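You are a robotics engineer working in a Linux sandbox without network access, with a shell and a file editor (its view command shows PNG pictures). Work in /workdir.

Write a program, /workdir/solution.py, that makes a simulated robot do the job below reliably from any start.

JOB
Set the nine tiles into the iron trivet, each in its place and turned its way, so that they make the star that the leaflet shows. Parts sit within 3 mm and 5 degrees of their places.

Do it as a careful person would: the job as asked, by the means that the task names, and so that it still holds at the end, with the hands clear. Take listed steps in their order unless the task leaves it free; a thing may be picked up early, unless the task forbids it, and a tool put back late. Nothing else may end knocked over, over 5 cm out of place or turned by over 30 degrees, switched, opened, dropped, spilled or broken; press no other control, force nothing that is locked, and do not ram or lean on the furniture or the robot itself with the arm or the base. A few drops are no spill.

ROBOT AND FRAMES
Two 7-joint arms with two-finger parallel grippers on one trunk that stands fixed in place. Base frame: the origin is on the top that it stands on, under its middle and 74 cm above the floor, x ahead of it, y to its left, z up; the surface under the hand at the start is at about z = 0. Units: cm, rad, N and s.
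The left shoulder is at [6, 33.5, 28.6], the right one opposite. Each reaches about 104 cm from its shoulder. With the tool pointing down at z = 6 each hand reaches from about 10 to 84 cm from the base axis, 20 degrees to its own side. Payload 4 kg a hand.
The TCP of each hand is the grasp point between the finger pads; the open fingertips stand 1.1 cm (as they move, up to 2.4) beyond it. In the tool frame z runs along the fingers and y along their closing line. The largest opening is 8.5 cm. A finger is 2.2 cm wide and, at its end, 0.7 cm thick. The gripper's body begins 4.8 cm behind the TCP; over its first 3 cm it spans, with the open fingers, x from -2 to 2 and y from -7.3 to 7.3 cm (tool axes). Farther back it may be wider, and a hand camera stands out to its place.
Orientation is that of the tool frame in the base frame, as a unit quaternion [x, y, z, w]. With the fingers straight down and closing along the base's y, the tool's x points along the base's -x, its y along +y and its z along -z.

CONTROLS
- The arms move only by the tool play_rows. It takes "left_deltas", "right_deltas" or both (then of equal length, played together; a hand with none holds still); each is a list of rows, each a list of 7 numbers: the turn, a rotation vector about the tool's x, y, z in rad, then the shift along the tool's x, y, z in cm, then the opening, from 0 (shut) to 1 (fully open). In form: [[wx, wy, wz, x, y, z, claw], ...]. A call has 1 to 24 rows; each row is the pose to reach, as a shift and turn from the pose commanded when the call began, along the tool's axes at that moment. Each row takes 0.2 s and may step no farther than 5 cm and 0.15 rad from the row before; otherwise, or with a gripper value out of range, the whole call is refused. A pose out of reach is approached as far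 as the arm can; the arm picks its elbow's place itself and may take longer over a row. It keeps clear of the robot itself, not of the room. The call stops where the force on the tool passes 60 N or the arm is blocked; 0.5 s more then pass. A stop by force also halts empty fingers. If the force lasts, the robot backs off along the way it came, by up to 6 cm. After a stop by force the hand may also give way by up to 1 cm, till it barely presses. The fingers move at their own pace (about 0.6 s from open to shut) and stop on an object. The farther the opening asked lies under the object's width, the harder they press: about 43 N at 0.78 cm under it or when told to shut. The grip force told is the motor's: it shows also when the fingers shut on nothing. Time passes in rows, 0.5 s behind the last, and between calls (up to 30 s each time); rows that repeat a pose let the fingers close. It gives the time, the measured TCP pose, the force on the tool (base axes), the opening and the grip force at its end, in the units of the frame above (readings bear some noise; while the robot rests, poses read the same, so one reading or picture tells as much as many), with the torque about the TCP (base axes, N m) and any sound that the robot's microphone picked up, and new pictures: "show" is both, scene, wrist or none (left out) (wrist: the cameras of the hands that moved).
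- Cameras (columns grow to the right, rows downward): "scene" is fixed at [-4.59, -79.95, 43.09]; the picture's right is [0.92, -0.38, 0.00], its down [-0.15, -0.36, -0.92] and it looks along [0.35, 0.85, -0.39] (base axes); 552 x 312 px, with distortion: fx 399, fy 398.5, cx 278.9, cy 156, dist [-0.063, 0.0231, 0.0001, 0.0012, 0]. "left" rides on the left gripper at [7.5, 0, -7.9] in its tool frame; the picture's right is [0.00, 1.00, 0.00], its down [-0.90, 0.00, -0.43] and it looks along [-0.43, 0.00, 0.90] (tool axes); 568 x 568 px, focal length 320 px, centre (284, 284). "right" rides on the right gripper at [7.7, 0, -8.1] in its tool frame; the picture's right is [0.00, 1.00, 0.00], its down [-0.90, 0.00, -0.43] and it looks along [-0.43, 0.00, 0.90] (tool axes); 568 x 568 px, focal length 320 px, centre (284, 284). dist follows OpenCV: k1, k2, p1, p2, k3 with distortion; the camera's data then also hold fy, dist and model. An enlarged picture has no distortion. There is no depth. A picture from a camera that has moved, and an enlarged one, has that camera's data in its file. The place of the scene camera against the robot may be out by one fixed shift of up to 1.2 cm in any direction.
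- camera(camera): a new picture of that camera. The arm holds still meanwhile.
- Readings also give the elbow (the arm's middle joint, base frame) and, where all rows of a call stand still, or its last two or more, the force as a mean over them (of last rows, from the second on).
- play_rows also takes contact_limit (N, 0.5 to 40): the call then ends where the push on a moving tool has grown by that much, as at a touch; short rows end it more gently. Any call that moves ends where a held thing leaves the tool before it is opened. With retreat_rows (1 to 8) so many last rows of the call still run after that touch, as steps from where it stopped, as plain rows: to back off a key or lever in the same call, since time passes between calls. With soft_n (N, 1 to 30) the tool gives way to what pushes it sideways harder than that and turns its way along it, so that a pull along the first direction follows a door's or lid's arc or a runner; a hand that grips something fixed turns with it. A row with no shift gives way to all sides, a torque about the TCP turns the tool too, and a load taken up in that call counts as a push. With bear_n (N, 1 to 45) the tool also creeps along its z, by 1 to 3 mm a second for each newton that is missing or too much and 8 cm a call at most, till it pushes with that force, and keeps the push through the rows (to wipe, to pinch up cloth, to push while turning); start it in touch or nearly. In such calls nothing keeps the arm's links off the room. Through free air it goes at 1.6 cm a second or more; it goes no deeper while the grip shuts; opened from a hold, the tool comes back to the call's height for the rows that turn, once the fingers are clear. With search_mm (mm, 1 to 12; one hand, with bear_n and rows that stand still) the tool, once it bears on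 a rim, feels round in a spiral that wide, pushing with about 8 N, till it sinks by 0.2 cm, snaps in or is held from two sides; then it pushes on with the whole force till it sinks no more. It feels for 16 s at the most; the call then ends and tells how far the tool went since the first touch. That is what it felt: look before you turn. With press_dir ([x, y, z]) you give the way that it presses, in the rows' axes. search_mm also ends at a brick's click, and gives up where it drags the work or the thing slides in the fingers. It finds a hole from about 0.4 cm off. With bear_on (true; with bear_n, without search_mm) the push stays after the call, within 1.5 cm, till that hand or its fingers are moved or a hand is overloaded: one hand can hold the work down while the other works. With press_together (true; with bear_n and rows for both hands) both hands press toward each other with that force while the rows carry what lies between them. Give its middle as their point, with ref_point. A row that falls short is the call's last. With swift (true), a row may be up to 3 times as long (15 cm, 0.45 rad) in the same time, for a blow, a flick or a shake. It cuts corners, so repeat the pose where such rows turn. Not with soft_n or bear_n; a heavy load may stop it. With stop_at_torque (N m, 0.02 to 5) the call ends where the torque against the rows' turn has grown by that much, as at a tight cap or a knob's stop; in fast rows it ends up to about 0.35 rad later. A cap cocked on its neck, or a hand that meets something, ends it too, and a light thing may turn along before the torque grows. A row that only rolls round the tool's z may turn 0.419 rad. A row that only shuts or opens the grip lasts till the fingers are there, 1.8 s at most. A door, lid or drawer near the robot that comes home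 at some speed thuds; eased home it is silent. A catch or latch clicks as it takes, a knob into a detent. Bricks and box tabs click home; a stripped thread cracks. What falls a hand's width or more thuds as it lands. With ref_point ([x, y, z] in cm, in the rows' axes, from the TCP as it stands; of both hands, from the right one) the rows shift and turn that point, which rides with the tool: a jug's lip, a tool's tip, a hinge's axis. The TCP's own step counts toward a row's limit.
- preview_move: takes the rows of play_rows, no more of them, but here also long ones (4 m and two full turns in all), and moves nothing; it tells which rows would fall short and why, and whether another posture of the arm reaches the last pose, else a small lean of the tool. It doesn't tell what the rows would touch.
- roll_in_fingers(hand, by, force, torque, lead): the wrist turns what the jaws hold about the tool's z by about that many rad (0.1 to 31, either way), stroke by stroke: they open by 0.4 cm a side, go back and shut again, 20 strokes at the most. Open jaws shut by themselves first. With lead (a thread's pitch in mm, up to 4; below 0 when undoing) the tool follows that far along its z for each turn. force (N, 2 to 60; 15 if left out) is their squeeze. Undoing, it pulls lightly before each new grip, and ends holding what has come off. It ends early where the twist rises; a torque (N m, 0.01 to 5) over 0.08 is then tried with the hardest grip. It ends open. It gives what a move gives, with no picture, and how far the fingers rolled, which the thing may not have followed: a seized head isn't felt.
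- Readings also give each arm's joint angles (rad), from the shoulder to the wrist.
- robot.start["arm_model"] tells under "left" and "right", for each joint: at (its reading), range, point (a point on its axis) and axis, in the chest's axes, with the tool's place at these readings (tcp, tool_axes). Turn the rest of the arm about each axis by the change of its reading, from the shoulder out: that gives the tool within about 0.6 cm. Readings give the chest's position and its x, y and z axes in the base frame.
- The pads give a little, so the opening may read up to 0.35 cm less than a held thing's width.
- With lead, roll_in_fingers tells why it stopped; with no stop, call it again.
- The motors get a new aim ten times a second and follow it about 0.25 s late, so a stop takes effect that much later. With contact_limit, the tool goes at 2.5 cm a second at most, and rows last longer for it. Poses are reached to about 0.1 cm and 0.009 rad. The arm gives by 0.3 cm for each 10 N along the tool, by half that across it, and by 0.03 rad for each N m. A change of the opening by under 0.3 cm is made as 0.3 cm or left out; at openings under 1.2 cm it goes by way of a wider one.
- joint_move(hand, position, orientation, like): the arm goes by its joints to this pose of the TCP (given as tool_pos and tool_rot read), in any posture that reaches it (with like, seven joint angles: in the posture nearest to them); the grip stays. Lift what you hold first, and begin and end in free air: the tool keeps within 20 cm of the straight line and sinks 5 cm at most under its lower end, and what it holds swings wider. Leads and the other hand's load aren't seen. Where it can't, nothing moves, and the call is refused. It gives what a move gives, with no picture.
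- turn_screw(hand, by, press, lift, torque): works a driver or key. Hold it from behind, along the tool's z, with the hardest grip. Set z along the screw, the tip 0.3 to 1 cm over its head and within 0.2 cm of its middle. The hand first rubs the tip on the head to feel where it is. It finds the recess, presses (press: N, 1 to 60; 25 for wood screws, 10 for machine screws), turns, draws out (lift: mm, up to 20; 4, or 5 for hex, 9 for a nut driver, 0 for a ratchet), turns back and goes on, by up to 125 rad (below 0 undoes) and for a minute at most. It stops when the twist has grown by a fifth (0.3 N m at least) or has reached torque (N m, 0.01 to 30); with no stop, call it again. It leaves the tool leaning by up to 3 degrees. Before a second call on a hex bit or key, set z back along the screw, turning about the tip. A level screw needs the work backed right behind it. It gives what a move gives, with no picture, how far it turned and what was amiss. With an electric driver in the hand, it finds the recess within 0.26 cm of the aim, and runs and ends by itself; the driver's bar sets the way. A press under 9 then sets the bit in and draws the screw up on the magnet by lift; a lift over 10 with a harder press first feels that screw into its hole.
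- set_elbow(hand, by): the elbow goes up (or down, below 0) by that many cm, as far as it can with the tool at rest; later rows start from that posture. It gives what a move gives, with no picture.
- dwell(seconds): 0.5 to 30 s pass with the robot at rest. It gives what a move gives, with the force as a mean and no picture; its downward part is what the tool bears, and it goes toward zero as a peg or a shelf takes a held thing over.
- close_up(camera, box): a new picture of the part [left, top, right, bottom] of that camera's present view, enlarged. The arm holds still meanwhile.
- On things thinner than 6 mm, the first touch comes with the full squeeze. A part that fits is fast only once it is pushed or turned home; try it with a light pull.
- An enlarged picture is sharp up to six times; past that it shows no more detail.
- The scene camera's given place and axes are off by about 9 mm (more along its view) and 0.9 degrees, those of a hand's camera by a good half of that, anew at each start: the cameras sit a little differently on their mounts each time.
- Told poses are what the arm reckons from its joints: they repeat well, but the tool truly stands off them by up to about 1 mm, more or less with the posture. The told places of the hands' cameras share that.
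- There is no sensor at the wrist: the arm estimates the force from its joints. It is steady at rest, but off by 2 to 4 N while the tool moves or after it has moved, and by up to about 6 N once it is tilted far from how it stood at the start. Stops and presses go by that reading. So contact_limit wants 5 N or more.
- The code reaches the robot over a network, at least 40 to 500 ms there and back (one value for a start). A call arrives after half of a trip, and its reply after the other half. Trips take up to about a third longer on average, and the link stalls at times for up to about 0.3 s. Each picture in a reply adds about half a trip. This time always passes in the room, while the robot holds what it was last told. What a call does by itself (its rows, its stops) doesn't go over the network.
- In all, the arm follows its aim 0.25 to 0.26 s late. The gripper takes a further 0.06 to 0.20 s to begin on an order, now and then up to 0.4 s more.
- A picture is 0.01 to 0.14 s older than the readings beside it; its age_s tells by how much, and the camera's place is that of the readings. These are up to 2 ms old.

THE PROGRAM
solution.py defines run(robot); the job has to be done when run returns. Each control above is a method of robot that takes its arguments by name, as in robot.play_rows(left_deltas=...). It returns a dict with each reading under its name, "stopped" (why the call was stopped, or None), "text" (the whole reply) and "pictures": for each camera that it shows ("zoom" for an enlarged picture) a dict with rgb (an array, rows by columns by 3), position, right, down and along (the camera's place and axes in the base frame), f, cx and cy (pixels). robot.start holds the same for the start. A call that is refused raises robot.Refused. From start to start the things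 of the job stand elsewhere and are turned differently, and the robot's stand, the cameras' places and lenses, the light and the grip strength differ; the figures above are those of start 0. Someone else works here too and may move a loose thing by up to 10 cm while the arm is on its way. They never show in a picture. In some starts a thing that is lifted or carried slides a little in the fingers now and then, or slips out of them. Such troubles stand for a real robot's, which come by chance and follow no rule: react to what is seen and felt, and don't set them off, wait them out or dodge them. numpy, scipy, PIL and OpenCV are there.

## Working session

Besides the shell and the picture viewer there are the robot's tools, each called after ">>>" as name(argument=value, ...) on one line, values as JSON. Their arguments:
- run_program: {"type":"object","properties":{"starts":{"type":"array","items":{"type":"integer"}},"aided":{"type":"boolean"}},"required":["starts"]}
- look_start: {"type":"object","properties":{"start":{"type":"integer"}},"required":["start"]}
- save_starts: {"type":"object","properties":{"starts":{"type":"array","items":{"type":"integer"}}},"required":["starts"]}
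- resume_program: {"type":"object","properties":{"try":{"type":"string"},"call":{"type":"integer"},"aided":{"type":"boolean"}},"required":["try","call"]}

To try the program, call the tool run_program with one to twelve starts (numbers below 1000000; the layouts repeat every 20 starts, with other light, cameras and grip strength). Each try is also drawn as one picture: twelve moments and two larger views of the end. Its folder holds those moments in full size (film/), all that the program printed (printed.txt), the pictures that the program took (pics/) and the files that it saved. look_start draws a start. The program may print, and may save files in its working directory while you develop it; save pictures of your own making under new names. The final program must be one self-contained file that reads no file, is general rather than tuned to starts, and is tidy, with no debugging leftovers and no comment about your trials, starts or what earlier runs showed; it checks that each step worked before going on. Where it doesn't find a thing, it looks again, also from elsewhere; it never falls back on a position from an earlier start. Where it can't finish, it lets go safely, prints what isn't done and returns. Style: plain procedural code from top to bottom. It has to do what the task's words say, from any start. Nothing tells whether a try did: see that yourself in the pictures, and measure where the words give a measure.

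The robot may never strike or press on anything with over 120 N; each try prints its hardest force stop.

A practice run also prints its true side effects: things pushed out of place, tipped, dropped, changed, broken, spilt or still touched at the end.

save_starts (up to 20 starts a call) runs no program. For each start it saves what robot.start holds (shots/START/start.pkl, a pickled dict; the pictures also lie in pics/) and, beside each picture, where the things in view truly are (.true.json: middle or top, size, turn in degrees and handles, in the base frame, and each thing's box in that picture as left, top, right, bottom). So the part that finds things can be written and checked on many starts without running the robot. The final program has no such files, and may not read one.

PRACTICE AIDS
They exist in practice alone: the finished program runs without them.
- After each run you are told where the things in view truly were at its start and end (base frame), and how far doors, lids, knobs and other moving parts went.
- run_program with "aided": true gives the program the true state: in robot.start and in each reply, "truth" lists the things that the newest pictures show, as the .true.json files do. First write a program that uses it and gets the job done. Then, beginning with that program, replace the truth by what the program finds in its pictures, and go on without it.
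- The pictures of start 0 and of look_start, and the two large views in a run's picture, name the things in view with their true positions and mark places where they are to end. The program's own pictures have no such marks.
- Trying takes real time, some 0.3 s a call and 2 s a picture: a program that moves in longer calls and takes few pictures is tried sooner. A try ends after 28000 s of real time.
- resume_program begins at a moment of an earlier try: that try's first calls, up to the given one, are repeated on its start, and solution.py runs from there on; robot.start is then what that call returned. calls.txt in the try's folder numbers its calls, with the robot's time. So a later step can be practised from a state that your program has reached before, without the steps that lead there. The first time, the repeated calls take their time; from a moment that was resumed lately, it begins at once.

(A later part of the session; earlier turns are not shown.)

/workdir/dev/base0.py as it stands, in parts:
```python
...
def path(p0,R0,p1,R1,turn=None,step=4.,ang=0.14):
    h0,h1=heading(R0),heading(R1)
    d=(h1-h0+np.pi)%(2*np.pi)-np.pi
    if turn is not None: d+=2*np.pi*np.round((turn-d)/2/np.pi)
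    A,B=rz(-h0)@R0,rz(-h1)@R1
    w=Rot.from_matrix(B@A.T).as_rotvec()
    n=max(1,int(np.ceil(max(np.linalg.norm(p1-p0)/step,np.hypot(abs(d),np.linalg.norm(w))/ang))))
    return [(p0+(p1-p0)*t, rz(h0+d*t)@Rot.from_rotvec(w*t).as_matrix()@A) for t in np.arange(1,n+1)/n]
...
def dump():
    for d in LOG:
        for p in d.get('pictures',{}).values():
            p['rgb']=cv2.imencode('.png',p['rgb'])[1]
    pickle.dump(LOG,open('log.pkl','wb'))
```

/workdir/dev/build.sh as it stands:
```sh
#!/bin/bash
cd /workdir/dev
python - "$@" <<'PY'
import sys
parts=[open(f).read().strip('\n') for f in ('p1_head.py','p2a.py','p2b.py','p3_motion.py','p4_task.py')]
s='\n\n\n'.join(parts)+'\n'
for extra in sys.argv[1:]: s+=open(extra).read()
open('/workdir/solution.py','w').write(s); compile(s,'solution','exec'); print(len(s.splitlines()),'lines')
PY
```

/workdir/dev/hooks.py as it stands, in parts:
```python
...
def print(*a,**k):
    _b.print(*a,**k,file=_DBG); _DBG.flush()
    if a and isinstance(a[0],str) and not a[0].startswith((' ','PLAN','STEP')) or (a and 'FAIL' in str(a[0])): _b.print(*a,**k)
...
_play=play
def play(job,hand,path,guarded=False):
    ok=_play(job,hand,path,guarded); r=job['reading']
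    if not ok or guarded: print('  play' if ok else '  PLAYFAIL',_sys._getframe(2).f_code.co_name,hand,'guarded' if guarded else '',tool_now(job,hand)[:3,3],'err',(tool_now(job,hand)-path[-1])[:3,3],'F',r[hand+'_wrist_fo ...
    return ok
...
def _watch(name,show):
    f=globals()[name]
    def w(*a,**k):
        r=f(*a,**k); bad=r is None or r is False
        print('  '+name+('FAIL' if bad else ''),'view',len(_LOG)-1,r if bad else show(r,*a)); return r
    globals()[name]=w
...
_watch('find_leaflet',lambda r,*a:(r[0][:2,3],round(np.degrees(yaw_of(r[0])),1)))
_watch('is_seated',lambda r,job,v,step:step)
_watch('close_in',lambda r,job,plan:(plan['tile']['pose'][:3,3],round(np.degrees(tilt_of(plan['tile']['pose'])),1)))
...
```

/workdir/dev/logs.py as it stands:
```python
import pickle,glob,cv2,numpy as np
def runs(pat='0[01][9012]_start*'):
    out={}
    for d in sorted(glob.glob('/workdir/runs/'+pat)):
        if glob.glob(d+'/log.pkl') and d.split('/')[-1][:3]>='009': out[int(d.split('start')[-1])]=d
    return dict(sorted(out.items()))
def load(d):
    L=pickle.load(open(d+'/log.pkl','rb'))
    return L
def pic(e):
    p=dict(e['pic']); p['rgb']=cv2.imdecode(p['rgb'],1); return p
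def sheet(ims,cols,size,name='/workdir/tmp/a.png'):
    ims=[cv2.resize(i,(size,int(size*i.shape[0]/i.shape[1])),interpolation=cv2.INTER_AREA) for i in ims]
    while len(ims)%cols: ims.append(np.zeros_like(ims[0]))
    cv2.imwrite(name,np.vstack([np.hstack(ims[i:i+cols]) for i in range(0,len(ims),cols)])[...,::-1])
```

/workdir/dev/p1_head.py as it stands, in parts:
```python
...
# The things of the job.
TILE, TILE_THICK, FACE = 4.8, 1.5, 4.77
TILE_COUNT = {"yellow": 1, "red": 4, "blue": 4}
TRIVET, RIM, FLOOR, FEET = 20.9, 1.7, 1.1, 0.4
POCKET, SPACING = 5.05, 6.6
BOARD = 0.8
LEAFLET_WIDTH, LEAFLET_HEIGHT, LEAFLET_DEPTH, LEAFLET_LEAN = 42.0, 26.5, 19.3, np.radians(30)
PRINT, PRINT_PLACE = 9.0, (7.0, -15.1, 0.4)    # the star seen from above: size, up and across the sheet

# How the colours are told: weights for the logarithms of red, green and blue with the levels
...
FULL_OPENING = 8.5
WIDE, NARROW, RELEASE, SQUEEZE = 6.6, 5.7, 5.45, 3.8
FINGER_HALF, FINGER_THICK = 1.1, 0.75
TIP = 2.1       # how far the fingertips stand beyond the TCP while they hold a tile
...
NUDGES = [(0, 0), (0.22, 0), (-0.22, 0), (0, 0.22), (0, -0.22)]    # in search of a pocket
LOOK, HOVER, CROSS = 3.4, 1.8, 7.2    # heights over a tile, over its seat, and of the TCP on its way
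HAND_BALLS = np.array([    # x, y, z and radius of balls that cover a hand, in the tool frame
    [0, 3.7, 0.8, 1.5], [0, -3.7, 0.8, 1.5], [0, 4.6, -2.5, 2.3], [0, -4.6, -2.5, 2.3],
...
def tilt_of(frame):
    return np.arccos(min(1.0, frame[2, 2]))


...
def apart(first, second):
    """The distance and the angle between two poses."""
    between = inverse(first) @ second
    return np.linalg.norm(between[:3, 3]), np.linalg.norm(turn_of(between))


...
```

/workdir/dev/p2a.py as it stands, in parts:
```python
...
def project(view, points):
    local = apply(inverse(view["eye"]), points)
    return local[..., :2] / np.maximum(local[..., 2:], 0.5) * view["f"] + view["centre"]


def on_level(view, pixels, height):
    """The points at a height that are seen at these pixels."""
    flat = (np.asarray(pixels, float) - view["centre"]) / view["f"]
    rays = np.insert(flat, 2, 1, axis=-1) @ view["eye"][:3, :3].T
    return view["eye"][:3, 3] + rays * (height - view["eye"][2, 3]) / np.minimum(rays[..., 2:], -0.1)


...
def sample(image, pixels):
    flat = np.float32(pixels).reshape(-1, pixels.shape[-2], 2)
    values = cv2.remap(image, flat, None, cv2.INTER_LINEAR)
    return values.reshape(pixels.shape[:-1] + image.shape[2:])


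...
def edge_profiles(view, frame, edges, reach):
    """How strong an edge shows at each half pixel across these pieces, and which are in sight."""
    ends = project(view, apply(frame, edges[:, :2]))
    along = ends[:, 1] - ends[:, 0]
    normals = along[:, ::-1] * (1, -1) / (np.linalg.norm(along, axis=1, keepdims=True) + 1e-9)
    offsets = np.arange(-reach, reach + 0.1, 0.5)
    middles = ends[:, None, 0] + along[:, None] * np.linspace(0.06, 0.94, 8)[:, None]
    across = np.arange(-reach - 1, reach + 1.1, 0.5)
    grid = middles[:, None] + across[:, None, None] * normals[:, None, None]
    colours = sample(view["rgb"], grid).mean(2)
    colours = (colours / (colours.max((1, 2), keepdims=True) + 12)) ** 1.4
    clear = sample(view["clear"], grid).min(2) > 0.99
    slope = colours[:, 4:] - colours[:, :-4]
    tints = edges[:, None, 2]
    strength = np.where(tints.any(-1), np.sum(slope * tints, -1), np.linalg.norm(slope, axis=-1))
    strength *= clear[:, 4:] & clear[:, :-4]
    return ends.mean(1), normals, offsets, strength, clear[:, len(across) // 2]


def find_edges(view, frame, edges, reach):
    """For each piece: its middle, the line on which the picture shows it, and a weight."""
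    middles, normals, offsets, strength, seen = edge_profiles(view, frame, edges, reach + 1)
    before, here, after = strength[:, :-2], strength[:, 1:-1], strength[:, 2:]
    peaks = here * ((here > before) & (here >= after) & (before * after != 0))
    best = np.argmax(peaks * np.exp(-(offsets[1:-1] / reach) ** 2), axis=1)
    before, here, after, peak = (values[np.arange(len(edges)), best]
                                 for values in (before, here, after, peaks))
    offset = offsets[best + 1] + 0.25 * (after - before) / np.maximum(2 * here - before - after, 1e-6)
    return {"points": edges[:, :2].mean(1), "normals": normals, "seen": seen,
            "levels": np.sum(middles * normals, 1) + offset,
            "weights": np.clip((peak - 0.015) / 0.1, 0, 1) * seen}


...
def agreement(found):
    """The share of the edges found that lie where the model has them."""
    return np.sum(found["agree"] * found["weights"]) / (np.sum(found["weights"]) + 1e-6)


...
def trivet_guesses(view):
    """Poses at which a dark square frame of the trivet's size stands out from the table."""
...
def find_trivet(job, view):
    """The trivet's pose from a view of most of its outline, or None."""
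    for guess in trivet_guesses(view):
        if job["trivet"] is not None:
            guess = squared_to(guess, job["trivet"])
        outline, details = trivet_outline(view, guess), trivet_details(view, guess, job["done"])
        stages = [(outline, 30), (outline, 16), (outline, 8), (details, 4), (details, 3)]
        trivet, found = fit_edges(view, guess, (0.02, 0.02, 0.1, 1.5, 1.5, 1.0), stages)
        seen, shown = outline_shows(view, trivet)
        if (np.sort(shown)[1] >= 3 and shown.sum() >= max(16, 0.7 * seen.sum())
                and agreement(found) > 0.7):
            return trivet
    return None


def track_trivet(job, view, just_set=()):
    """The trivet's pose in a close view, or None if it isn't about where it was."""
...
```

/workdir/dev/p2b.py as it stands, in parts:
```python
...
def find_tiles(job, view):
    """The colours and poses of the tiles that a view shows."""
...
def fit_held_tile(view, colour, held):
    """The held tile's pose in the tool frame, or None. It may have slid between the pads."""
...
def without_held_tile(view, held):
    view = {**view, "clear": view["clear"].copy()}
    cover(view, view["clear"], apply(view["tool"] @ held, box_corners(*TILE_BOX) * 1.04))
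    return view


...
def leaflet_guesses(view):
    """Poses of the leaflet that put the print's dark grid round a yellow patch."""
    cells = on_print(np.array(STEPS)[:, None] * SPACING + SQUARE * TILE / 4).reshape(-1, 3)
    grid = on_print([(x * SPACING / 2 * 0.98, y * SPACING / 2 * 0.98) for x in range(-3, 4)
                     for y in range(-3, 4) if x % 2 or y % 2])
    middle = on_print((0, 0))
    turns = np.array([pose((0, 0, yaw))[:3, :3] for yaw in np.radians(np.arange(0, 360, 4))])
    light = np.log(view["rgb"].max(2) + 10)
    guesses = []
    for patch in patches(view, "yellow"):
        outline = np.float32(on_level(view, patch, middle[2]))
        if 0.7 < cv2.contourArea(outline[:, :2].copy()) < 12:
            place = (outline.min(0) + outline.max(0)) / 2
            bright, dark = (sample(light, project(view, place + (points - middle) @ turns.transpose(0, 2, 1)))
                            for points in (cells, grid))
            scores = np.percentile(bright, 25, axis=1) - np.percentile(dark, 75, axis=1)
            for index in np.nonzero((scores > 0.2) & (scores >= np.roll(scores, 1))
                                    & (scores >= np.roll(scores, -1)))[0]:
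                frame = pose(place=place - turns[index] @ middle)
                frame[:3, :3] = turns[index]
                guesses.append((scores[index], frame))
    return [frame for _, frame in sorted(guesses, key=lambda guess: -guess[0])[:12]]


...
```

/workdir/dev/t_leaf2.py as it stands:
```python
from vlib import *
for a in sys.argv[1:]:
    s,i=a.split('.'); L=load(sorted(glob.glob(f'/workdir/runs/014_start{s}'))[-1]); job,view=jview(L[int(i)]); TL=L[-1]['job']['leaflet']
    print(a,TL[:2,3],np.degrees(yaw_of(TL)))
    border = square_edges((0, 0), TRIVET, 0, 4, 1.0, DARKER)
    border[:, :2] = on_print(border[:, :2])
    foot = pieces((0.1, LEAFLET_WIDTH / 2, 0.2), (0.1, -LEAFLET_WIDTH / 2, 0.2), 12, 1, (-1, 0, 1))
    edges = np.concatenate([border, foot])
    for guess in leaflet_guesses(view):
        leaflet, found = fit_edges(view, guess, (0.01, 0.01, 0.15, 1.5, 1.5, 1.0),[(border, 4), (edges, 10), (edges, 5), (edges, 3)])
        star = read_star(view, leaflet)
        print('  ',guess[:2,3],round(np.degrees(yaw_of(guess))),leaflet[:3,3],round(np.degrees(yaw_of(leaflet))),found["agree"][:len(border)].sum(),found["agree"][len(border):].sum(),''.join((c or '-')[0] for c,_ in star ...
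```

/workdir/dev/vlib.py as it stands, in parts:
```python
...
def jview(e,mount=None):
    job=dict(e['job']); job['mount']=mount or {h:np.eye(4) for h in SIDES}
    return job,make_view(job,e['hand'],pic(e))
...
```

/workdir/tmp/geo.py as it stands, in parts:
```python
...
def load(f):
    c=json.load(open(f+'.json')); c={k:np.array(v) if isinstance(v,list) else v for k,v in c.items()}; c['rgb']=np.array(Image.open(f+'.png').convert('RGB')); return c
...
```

View /workdir/tmp/a.png

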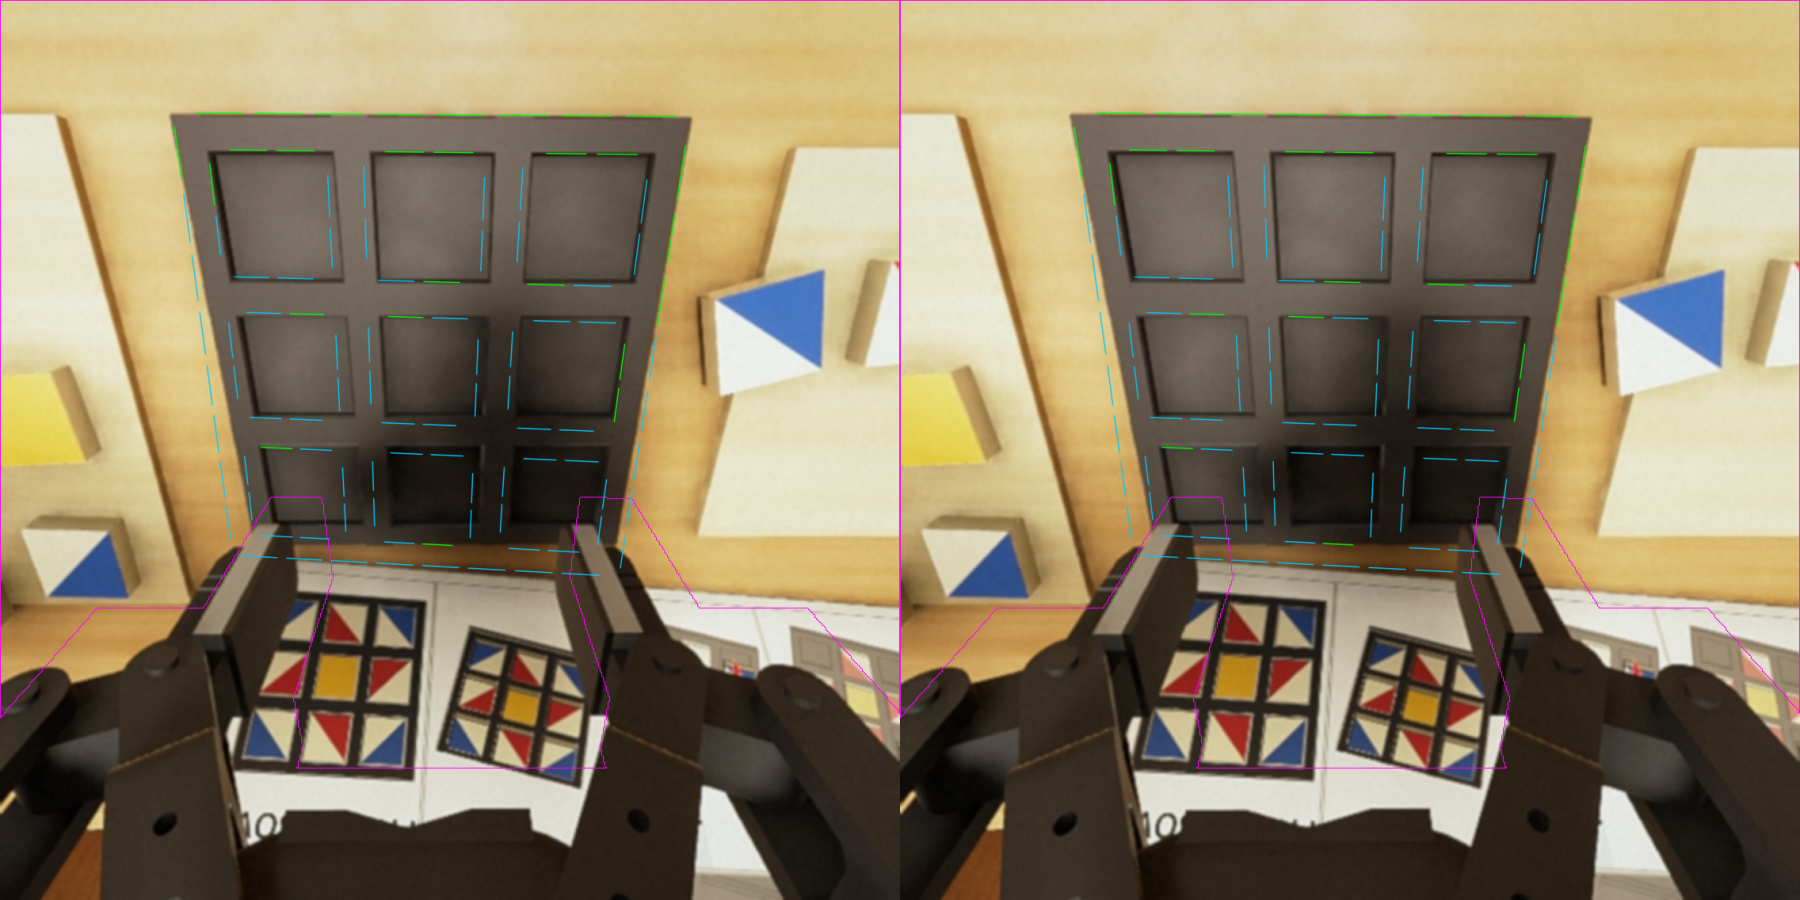

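```bash
cd /workdir/dev && cat t_track.py | head -40; cp p2a.py ../tmp/p2a_before.py; python - <<'EOF'
s=open('p2a.py').read()
s=s.replace('''    for guess in trivet_guesses(view):
        if job["trivet"] is not None:''','''    for guess, reach in itertools.product(trivet_guesses(view), (12, 30)):
        if job["trivet"] is not None:''')
s=s.replace("stages = [(outline, 30), (outline, 16), (outline, 8), (details, 4), (details, 3)]","stages = [(outline, reach), (outline, 12), (outline, 8), (details, 4), (details, 3)]")
s=s.replace('''                and agreement(found) > 0.7):''','''                and agreement(found) > 0.7 and tilt_of(trivet) < 0.07):''')
s=s.replace("    return ends.mean(1), normals, offsets, strength, clear[:, len(across) // 2]","    return ends.mean(1), normals, offsets, strength, clear[:, abs(across) < 2.1].all(1)")
open('p2a.py','w').write(s)
EOF
cat > t_all.py <<'EOF'
from vlib import *
# replays trivet finding / tracking / tile finding on the unaided logs
out={}
for d in sorted(glob.glob('/workdir/runs/01[4-9]_start*')):
    if not os.path.exists(d+'/log.pkl'): continue
    L=load(d)
    for i,e in enumerate(L):
        job,v=jview(e,e['job']['mount']); tag=e['tag']; key=(d[-11:],i)
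        if tag[0]=='find_layout' or 'calibrate' in tag[:2] or 'find_trivet_again' in tag[:2]:
            t=find_trivet(job,v); out[key+('find',)]=t
        elif tag[0]=='line_up':
            m=fit_held_tile(v,e['plan']['tile']['colour'],e['plan']['held']); out[key+('held',)]=m
            if m is not None: out[key+('track',)]=track_trivet(job,without_held_tile(v,m))
        elif tag[0]=='close_in':
            p=e['plan']['tile']['pose']; f=[f for c,f in find_tiles(job,v) if apart(f,p)[0]<2.5]; out[key+('tile',)]=f[0] if f else None
pickle.dump(out,open(sys.argv[1],'wb'))
EOF
python t_all.py ../tmp/new.pkl & X="exec(open('../tmp/p2a_before.py').read())" python t_all.py ../tmp/old.pkl; wait; python - <<'EOF'
from vlib import *
a,b=(pickle.load(open(f'../tmp/{n}.pkl','rb')) for n in ('old','new'))
print(len(a),max(tilt_of(v) for k,v in b.items() if k[2]=='find' and v is not None))
for k in a:
    if a[k] is None or b.get(k) is None: print(k,a[k] is not None,b.get(k) is not None)
    elif apart(a[k],b[k])[0]>.05: print(k,apart(a[k],b[k]))
EOF
```

```text
from vlib import *
M=pickle.load(open('../tmp/mounts.pkl','rb'))
np.random.seed(0); R={}
for s,d in runs().items():
    L=load(d); T=true_trivet(L)
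    for i,e in enumerate(L):
        if e['tag'][0] in('line_up','put_in'):
            job,v=jview(e,M[s]); plan=e['plan']; held=inverse(plan['grip']); T0=squared_to(T,job['trivet'])
            if e['tag'][0]=='line_up': v=without_held_tile(v,held)
            else: job['done']=job['done']+[e['step']]
            for off in (0.1,0.2,0.3,0.5,0.8,1.5,3,6):
                a=np.random.rand()*6.28
                job['trivet']=T0@pose((0,0,np.random.randn()*.006),(off*np.cos(a),off*np.sin(a),0))
                t=track_trivet(job,v); p=(*np.array(e['step'])*SPACING,RIM)
                R.setdefault((e['tag'][0],off),[]).append(np.nan if t is None else np.linalg.norm((apply(t,p)-apply(T0,p))[:2]))
                if off==.1 and t is None: print(s,i,e['tag'][0])
for k,x in sorted(R.items()):
    x=np.array(x); print(k,len(x),'none',np.isnan(x).sum(),'>.25',(x>.25).sum(),'median',np.nanmedian(x) if (x>0).any() else None)
824 0.025107671198007074
('016_start23', 15, 'tile') False False
('016_start28', 18, 'tile') False False
('017_start34', 4, 'find') (np.float64(0.08623274371085585), np.float64(0.012837183789382966))
('017_start36', 31, 'track') False True
('017_start38', 5, 'find') False True
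('017_start55', 12, 'tile') False False
```

```bash
cd /workdir/dev && python t_track.py > ../tmp/o1 & cd /workdir/dev && X="exec(open('../tmp/p2a_before.py').read())" python t_track.py > ../tmp/o2; wait; paste ../tmp/o1 ../tmp/o2; ./build.sh; awk 'length>100{print FILENAME": "FNR": "length}' /workdir/solution.py; python - <<'EOF'
import ast,re
s=open('/workdir/solution.py').read(); t=ast.parse(s)
names=set()
for n in t.body:
    if isinstance(n,ast.FunctionDef): names.add(n.name)
    if isinstance(n,ast.Assign):
        for x in ast.walk(n.targets[0]):
            if isinstance(x,ast.Name): names.add(x.id)
used=[x.id for x in ast.walk(t) if isinstance(x,ast.Name) and isinstance(x.ctx,ast.Load)]
print('unused',[n for n in names if n not in used])
for f in t.body:
    if isinstance(f,ast.FunctionDef):
        st={x.id for x in ast.walk(f) if isinstance(x,ast.Name) and isinstance(x.ctx,ast.Store)}|{a.arg for a in f.args.args}
        ld={x.id for x in ast.walk(f) if isinstance(x,ast.Name) and isinstance(x.ctx,ast.Load)}
        if st-ld-{'_'}: print(f.name,st-ld)
        if st&names: print('shadow',f.name,st&names)
EOF
```

```text
('line_up', 0.1) 189 none 0 >.25 0 median 0.06555938383841614	('line_up', 0.1) 189 none 0 >.25 0 median 0.06560530003877356
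('line_up', 0.2) 189 none 0 >.25 0 median 0.06520669029749664	('line_up', 0.2) 189 none 0 >.25 0 median 0.06534381618891971
('line_up', 0.3) 189 none 0 >.25 0 median 0.0647053761296011	('line_up', 0.3) 189 none 0 >.25 0 median 0.0647053761296011
('line_up', 0.5) 189 none 29 >.25 0 median 0.0652543581283299	('line_up', 0.5) 189 none 28 >.25 0 median 0.06901406360555788
('line_up', 0.8) 189 none 184 >.25 5 median 1.2056061388198382	('line_up', 0.8) 189 none 184 >.25 4 median 1.2054129901091437
('line_up', 1.5) 189 none 175 >.25 14 median 1.3646637837717572	('line_up', 1.5) 189 none 176 >.25 13 median 1.363435260271655
('line_up', 3) 189 none 188 >.25 1 median 3.0043003096733374	('line_up', 3) 189 none 188 >.25 1 median 3.0043003096733374
('line_up', 6) 189 none 188 >.25 1 median 6.472054714867301	('line_up', 6) 189 none 188 >.25 1 median 6.471404041349742
('put_in', 0.1) 184 none 0 >.25 0 median 0.060037764701672575	('put_in', 0.1) 184 none 0 >.25 0 median 0.059949267014204555
('put_in', 0.2) 184 none 0 >.25 0 median 0.060830971892161745	('put_in', 0.2) 184 none 0 >.25 0 median 0.06159469650226734
('put_in', 0.3) 184 none 0 >.25 1 median 0.06050501500200409	('put_in', 0.3) 184 none 0 >.25 1 median 0.0609028350114397
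('put_in', 0.5) 184 none 9 >.25 0 median 0.05823194122902938	('put_in', 0.5) 184 none 9 >.25 0 median 0.058407347092013735
('put_in', 0.8) 184 none 183 >.25 1 median 1.1813202377813274	('put_in', 0.8) 184 none 183 >.25 1 median 1.1907852945726785
('put_in', 1.5) 184 none 181 >.25 3 median 1.2942863464953307	('put_in', 1.5) 184 none 181 >.25 3 median 1.294085052960747
('put_in', 3) 184 none 184 >.25 0 median None	('put_in', 3) 184 none 184 >.25 0 median None
('put_in', 6) 184 none 182 >.25 2 median 6.451783593382587	('put_in', 6) 184 none 182 >.25 2 median 6.451783593382587
1314 lines
/workdir/solution.py: 20: 104
/workdir/solution.py: 45: 101
/workdir/solution.py: 173: 101
/workdir/solution.py: 223: 102
/workdir/solution.py: 574: 110
unused ['run']
```

```bash
cd /workdir/dev && python - <<'EOF'
s=open('p1_head.py').read()
s=s.replace('''PRINT, PRINT_PLACE = 9.0, (7.0, -15.1, 0.4)    # the star seen from above: size, up and across the sheet
''','''PRINT = 9.0    # the size of the leaflet's print of the finished trivet, seen from above
PRINT_PLACE = (7.0, -15.1, 0.4)    # its middle: up, across and out of the sheet
''')
s=s.replace('''LOOK, HOVER, CROSS = 3.4, 1.8, 7.2    # heights over a tile, over its seat, and of the TCP on its way
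''','''LOOK, HOVER = 3.4, 1.8    # how high the hand waits over a tile, and a tile over its seat
CROSS = 7.2    # the height of the TCP on its way between the two
''')
s=s.replace('''WIDE, NARROW, RELEASE, SQUEEZE = 6.6, 5.7, 5.45, 3.8
''','''WIDE, NARROW, RELEASE, SQUEEZE = 6.6, 5.7, 5.45, 3.8    # openings
''')
s=s.replace('''TILE, TILE_THICK, FACE = 4.8, 1.5, 4.77
''','''TILE, TILE_THICK, FACE = 4.8, 1.5, 4.77    # a tile's side and thickness, and its glazed face
''')
s=s.replace('''TRIVET, RIM, FLOOR, FEET = 20.9, 1.7, 1.1, 0.4
POCKET, SPACING = 5.05, 6.6
BOARD = 0.8
''','''TRIVET, POCKET, SPACING = 20.9, 5.05, 6.6
RIM, FLOOR, FEET = 1.7, 1.1, 0.4    # heights of the trivet's top, pocket floors and underside
BOARD = 0.8    # the thickness of the boards that the loose tiles lie on
''')
open('p1_head.py','w').write(s)
s=open('p2a.py').read()
s=s.replace('''    return view["eye"][:3, 3] + rays * (height - view["eye"][2, 3]) / np.minimum(rays[..., 2:], -0.1)''','''    eye = view["eye"][:3, 3]
    return eye + rays * (height - eye[2]) / np.minimum(rays[..., 2:], -0.1)''')
s=s.replace('''    offset = offsets[best + 1] + 0.25 * (after - before) / np.maximum(2 * here - before - after, 1e-6)''','''    bend = np.maximum(2 * here - before - after, 1e-6)
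    offset = offsets[best + 1] + 0.25 * (after - before) / bend''')
open('p2a.py','w').write(s)
s=open('p2b.py').read()
s=s.replace('''            bright, dark = (sample(light, project(view, place + (points - middle) @ turns.transpose(0, 2, 1)))
                            for points in (cells, grid))''','''            bright, dark = (sample(light, project(view, place + points)) for points in turned)''')
s=s.replace('''    light = np.log(view["rgb"].max(2) + 10)
''','''    turned = [(points - middle) @ turns.transpose(0, 2, 1) for points in (cells, grid)]
    light = np.log(view["rgb"].max(2) + 10)
''')
open('p2b.py','w').write(s)
s=open('hooks.py').read()
s=s.replace('''    ok=_play(job,hand,path,guarded); r=job['reading']
''','''    if job['opening'][hand]==SQUEEZE and max(t[2,3] for t in path)>9: print('  HIGHFAIL carry',max(t[2,3] for t in path))
    ok=_play(job,hand,path,guarded); r=job['reading']
''')
s=s.replace("_watch('is_seated',lambda r,job,v,step:step)","""_seated=is_seated
def is_seated(job,v,step):
    r=_seated(job,v,step); print('  is_seated'+('' if r or _sys._getframe(1).f_code.co_name=='check_star' else 'FAIL'),'view',len(_LOG)-1,step,r); return r""")
s=s.replace("(r['stopped'] or '')[:150]","(r['stopped'] or '')[:60]")
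open('hooks.py','w').write(s)
EOF
./build.sh hooks.py; python t_leaf2.py 30.1 | head -3
```

```text
1382 lines
30.1 [49.5 -7.9] 45.30884167016044
   [49.99 -7.88] 44 [49.59 -8.08  0.28] 45 16 12 yrrrrbbbb
   [49.9  -7.96] 44 [49.59 -8.08  0.29] 45 16 12 yrrrrbbbb
```

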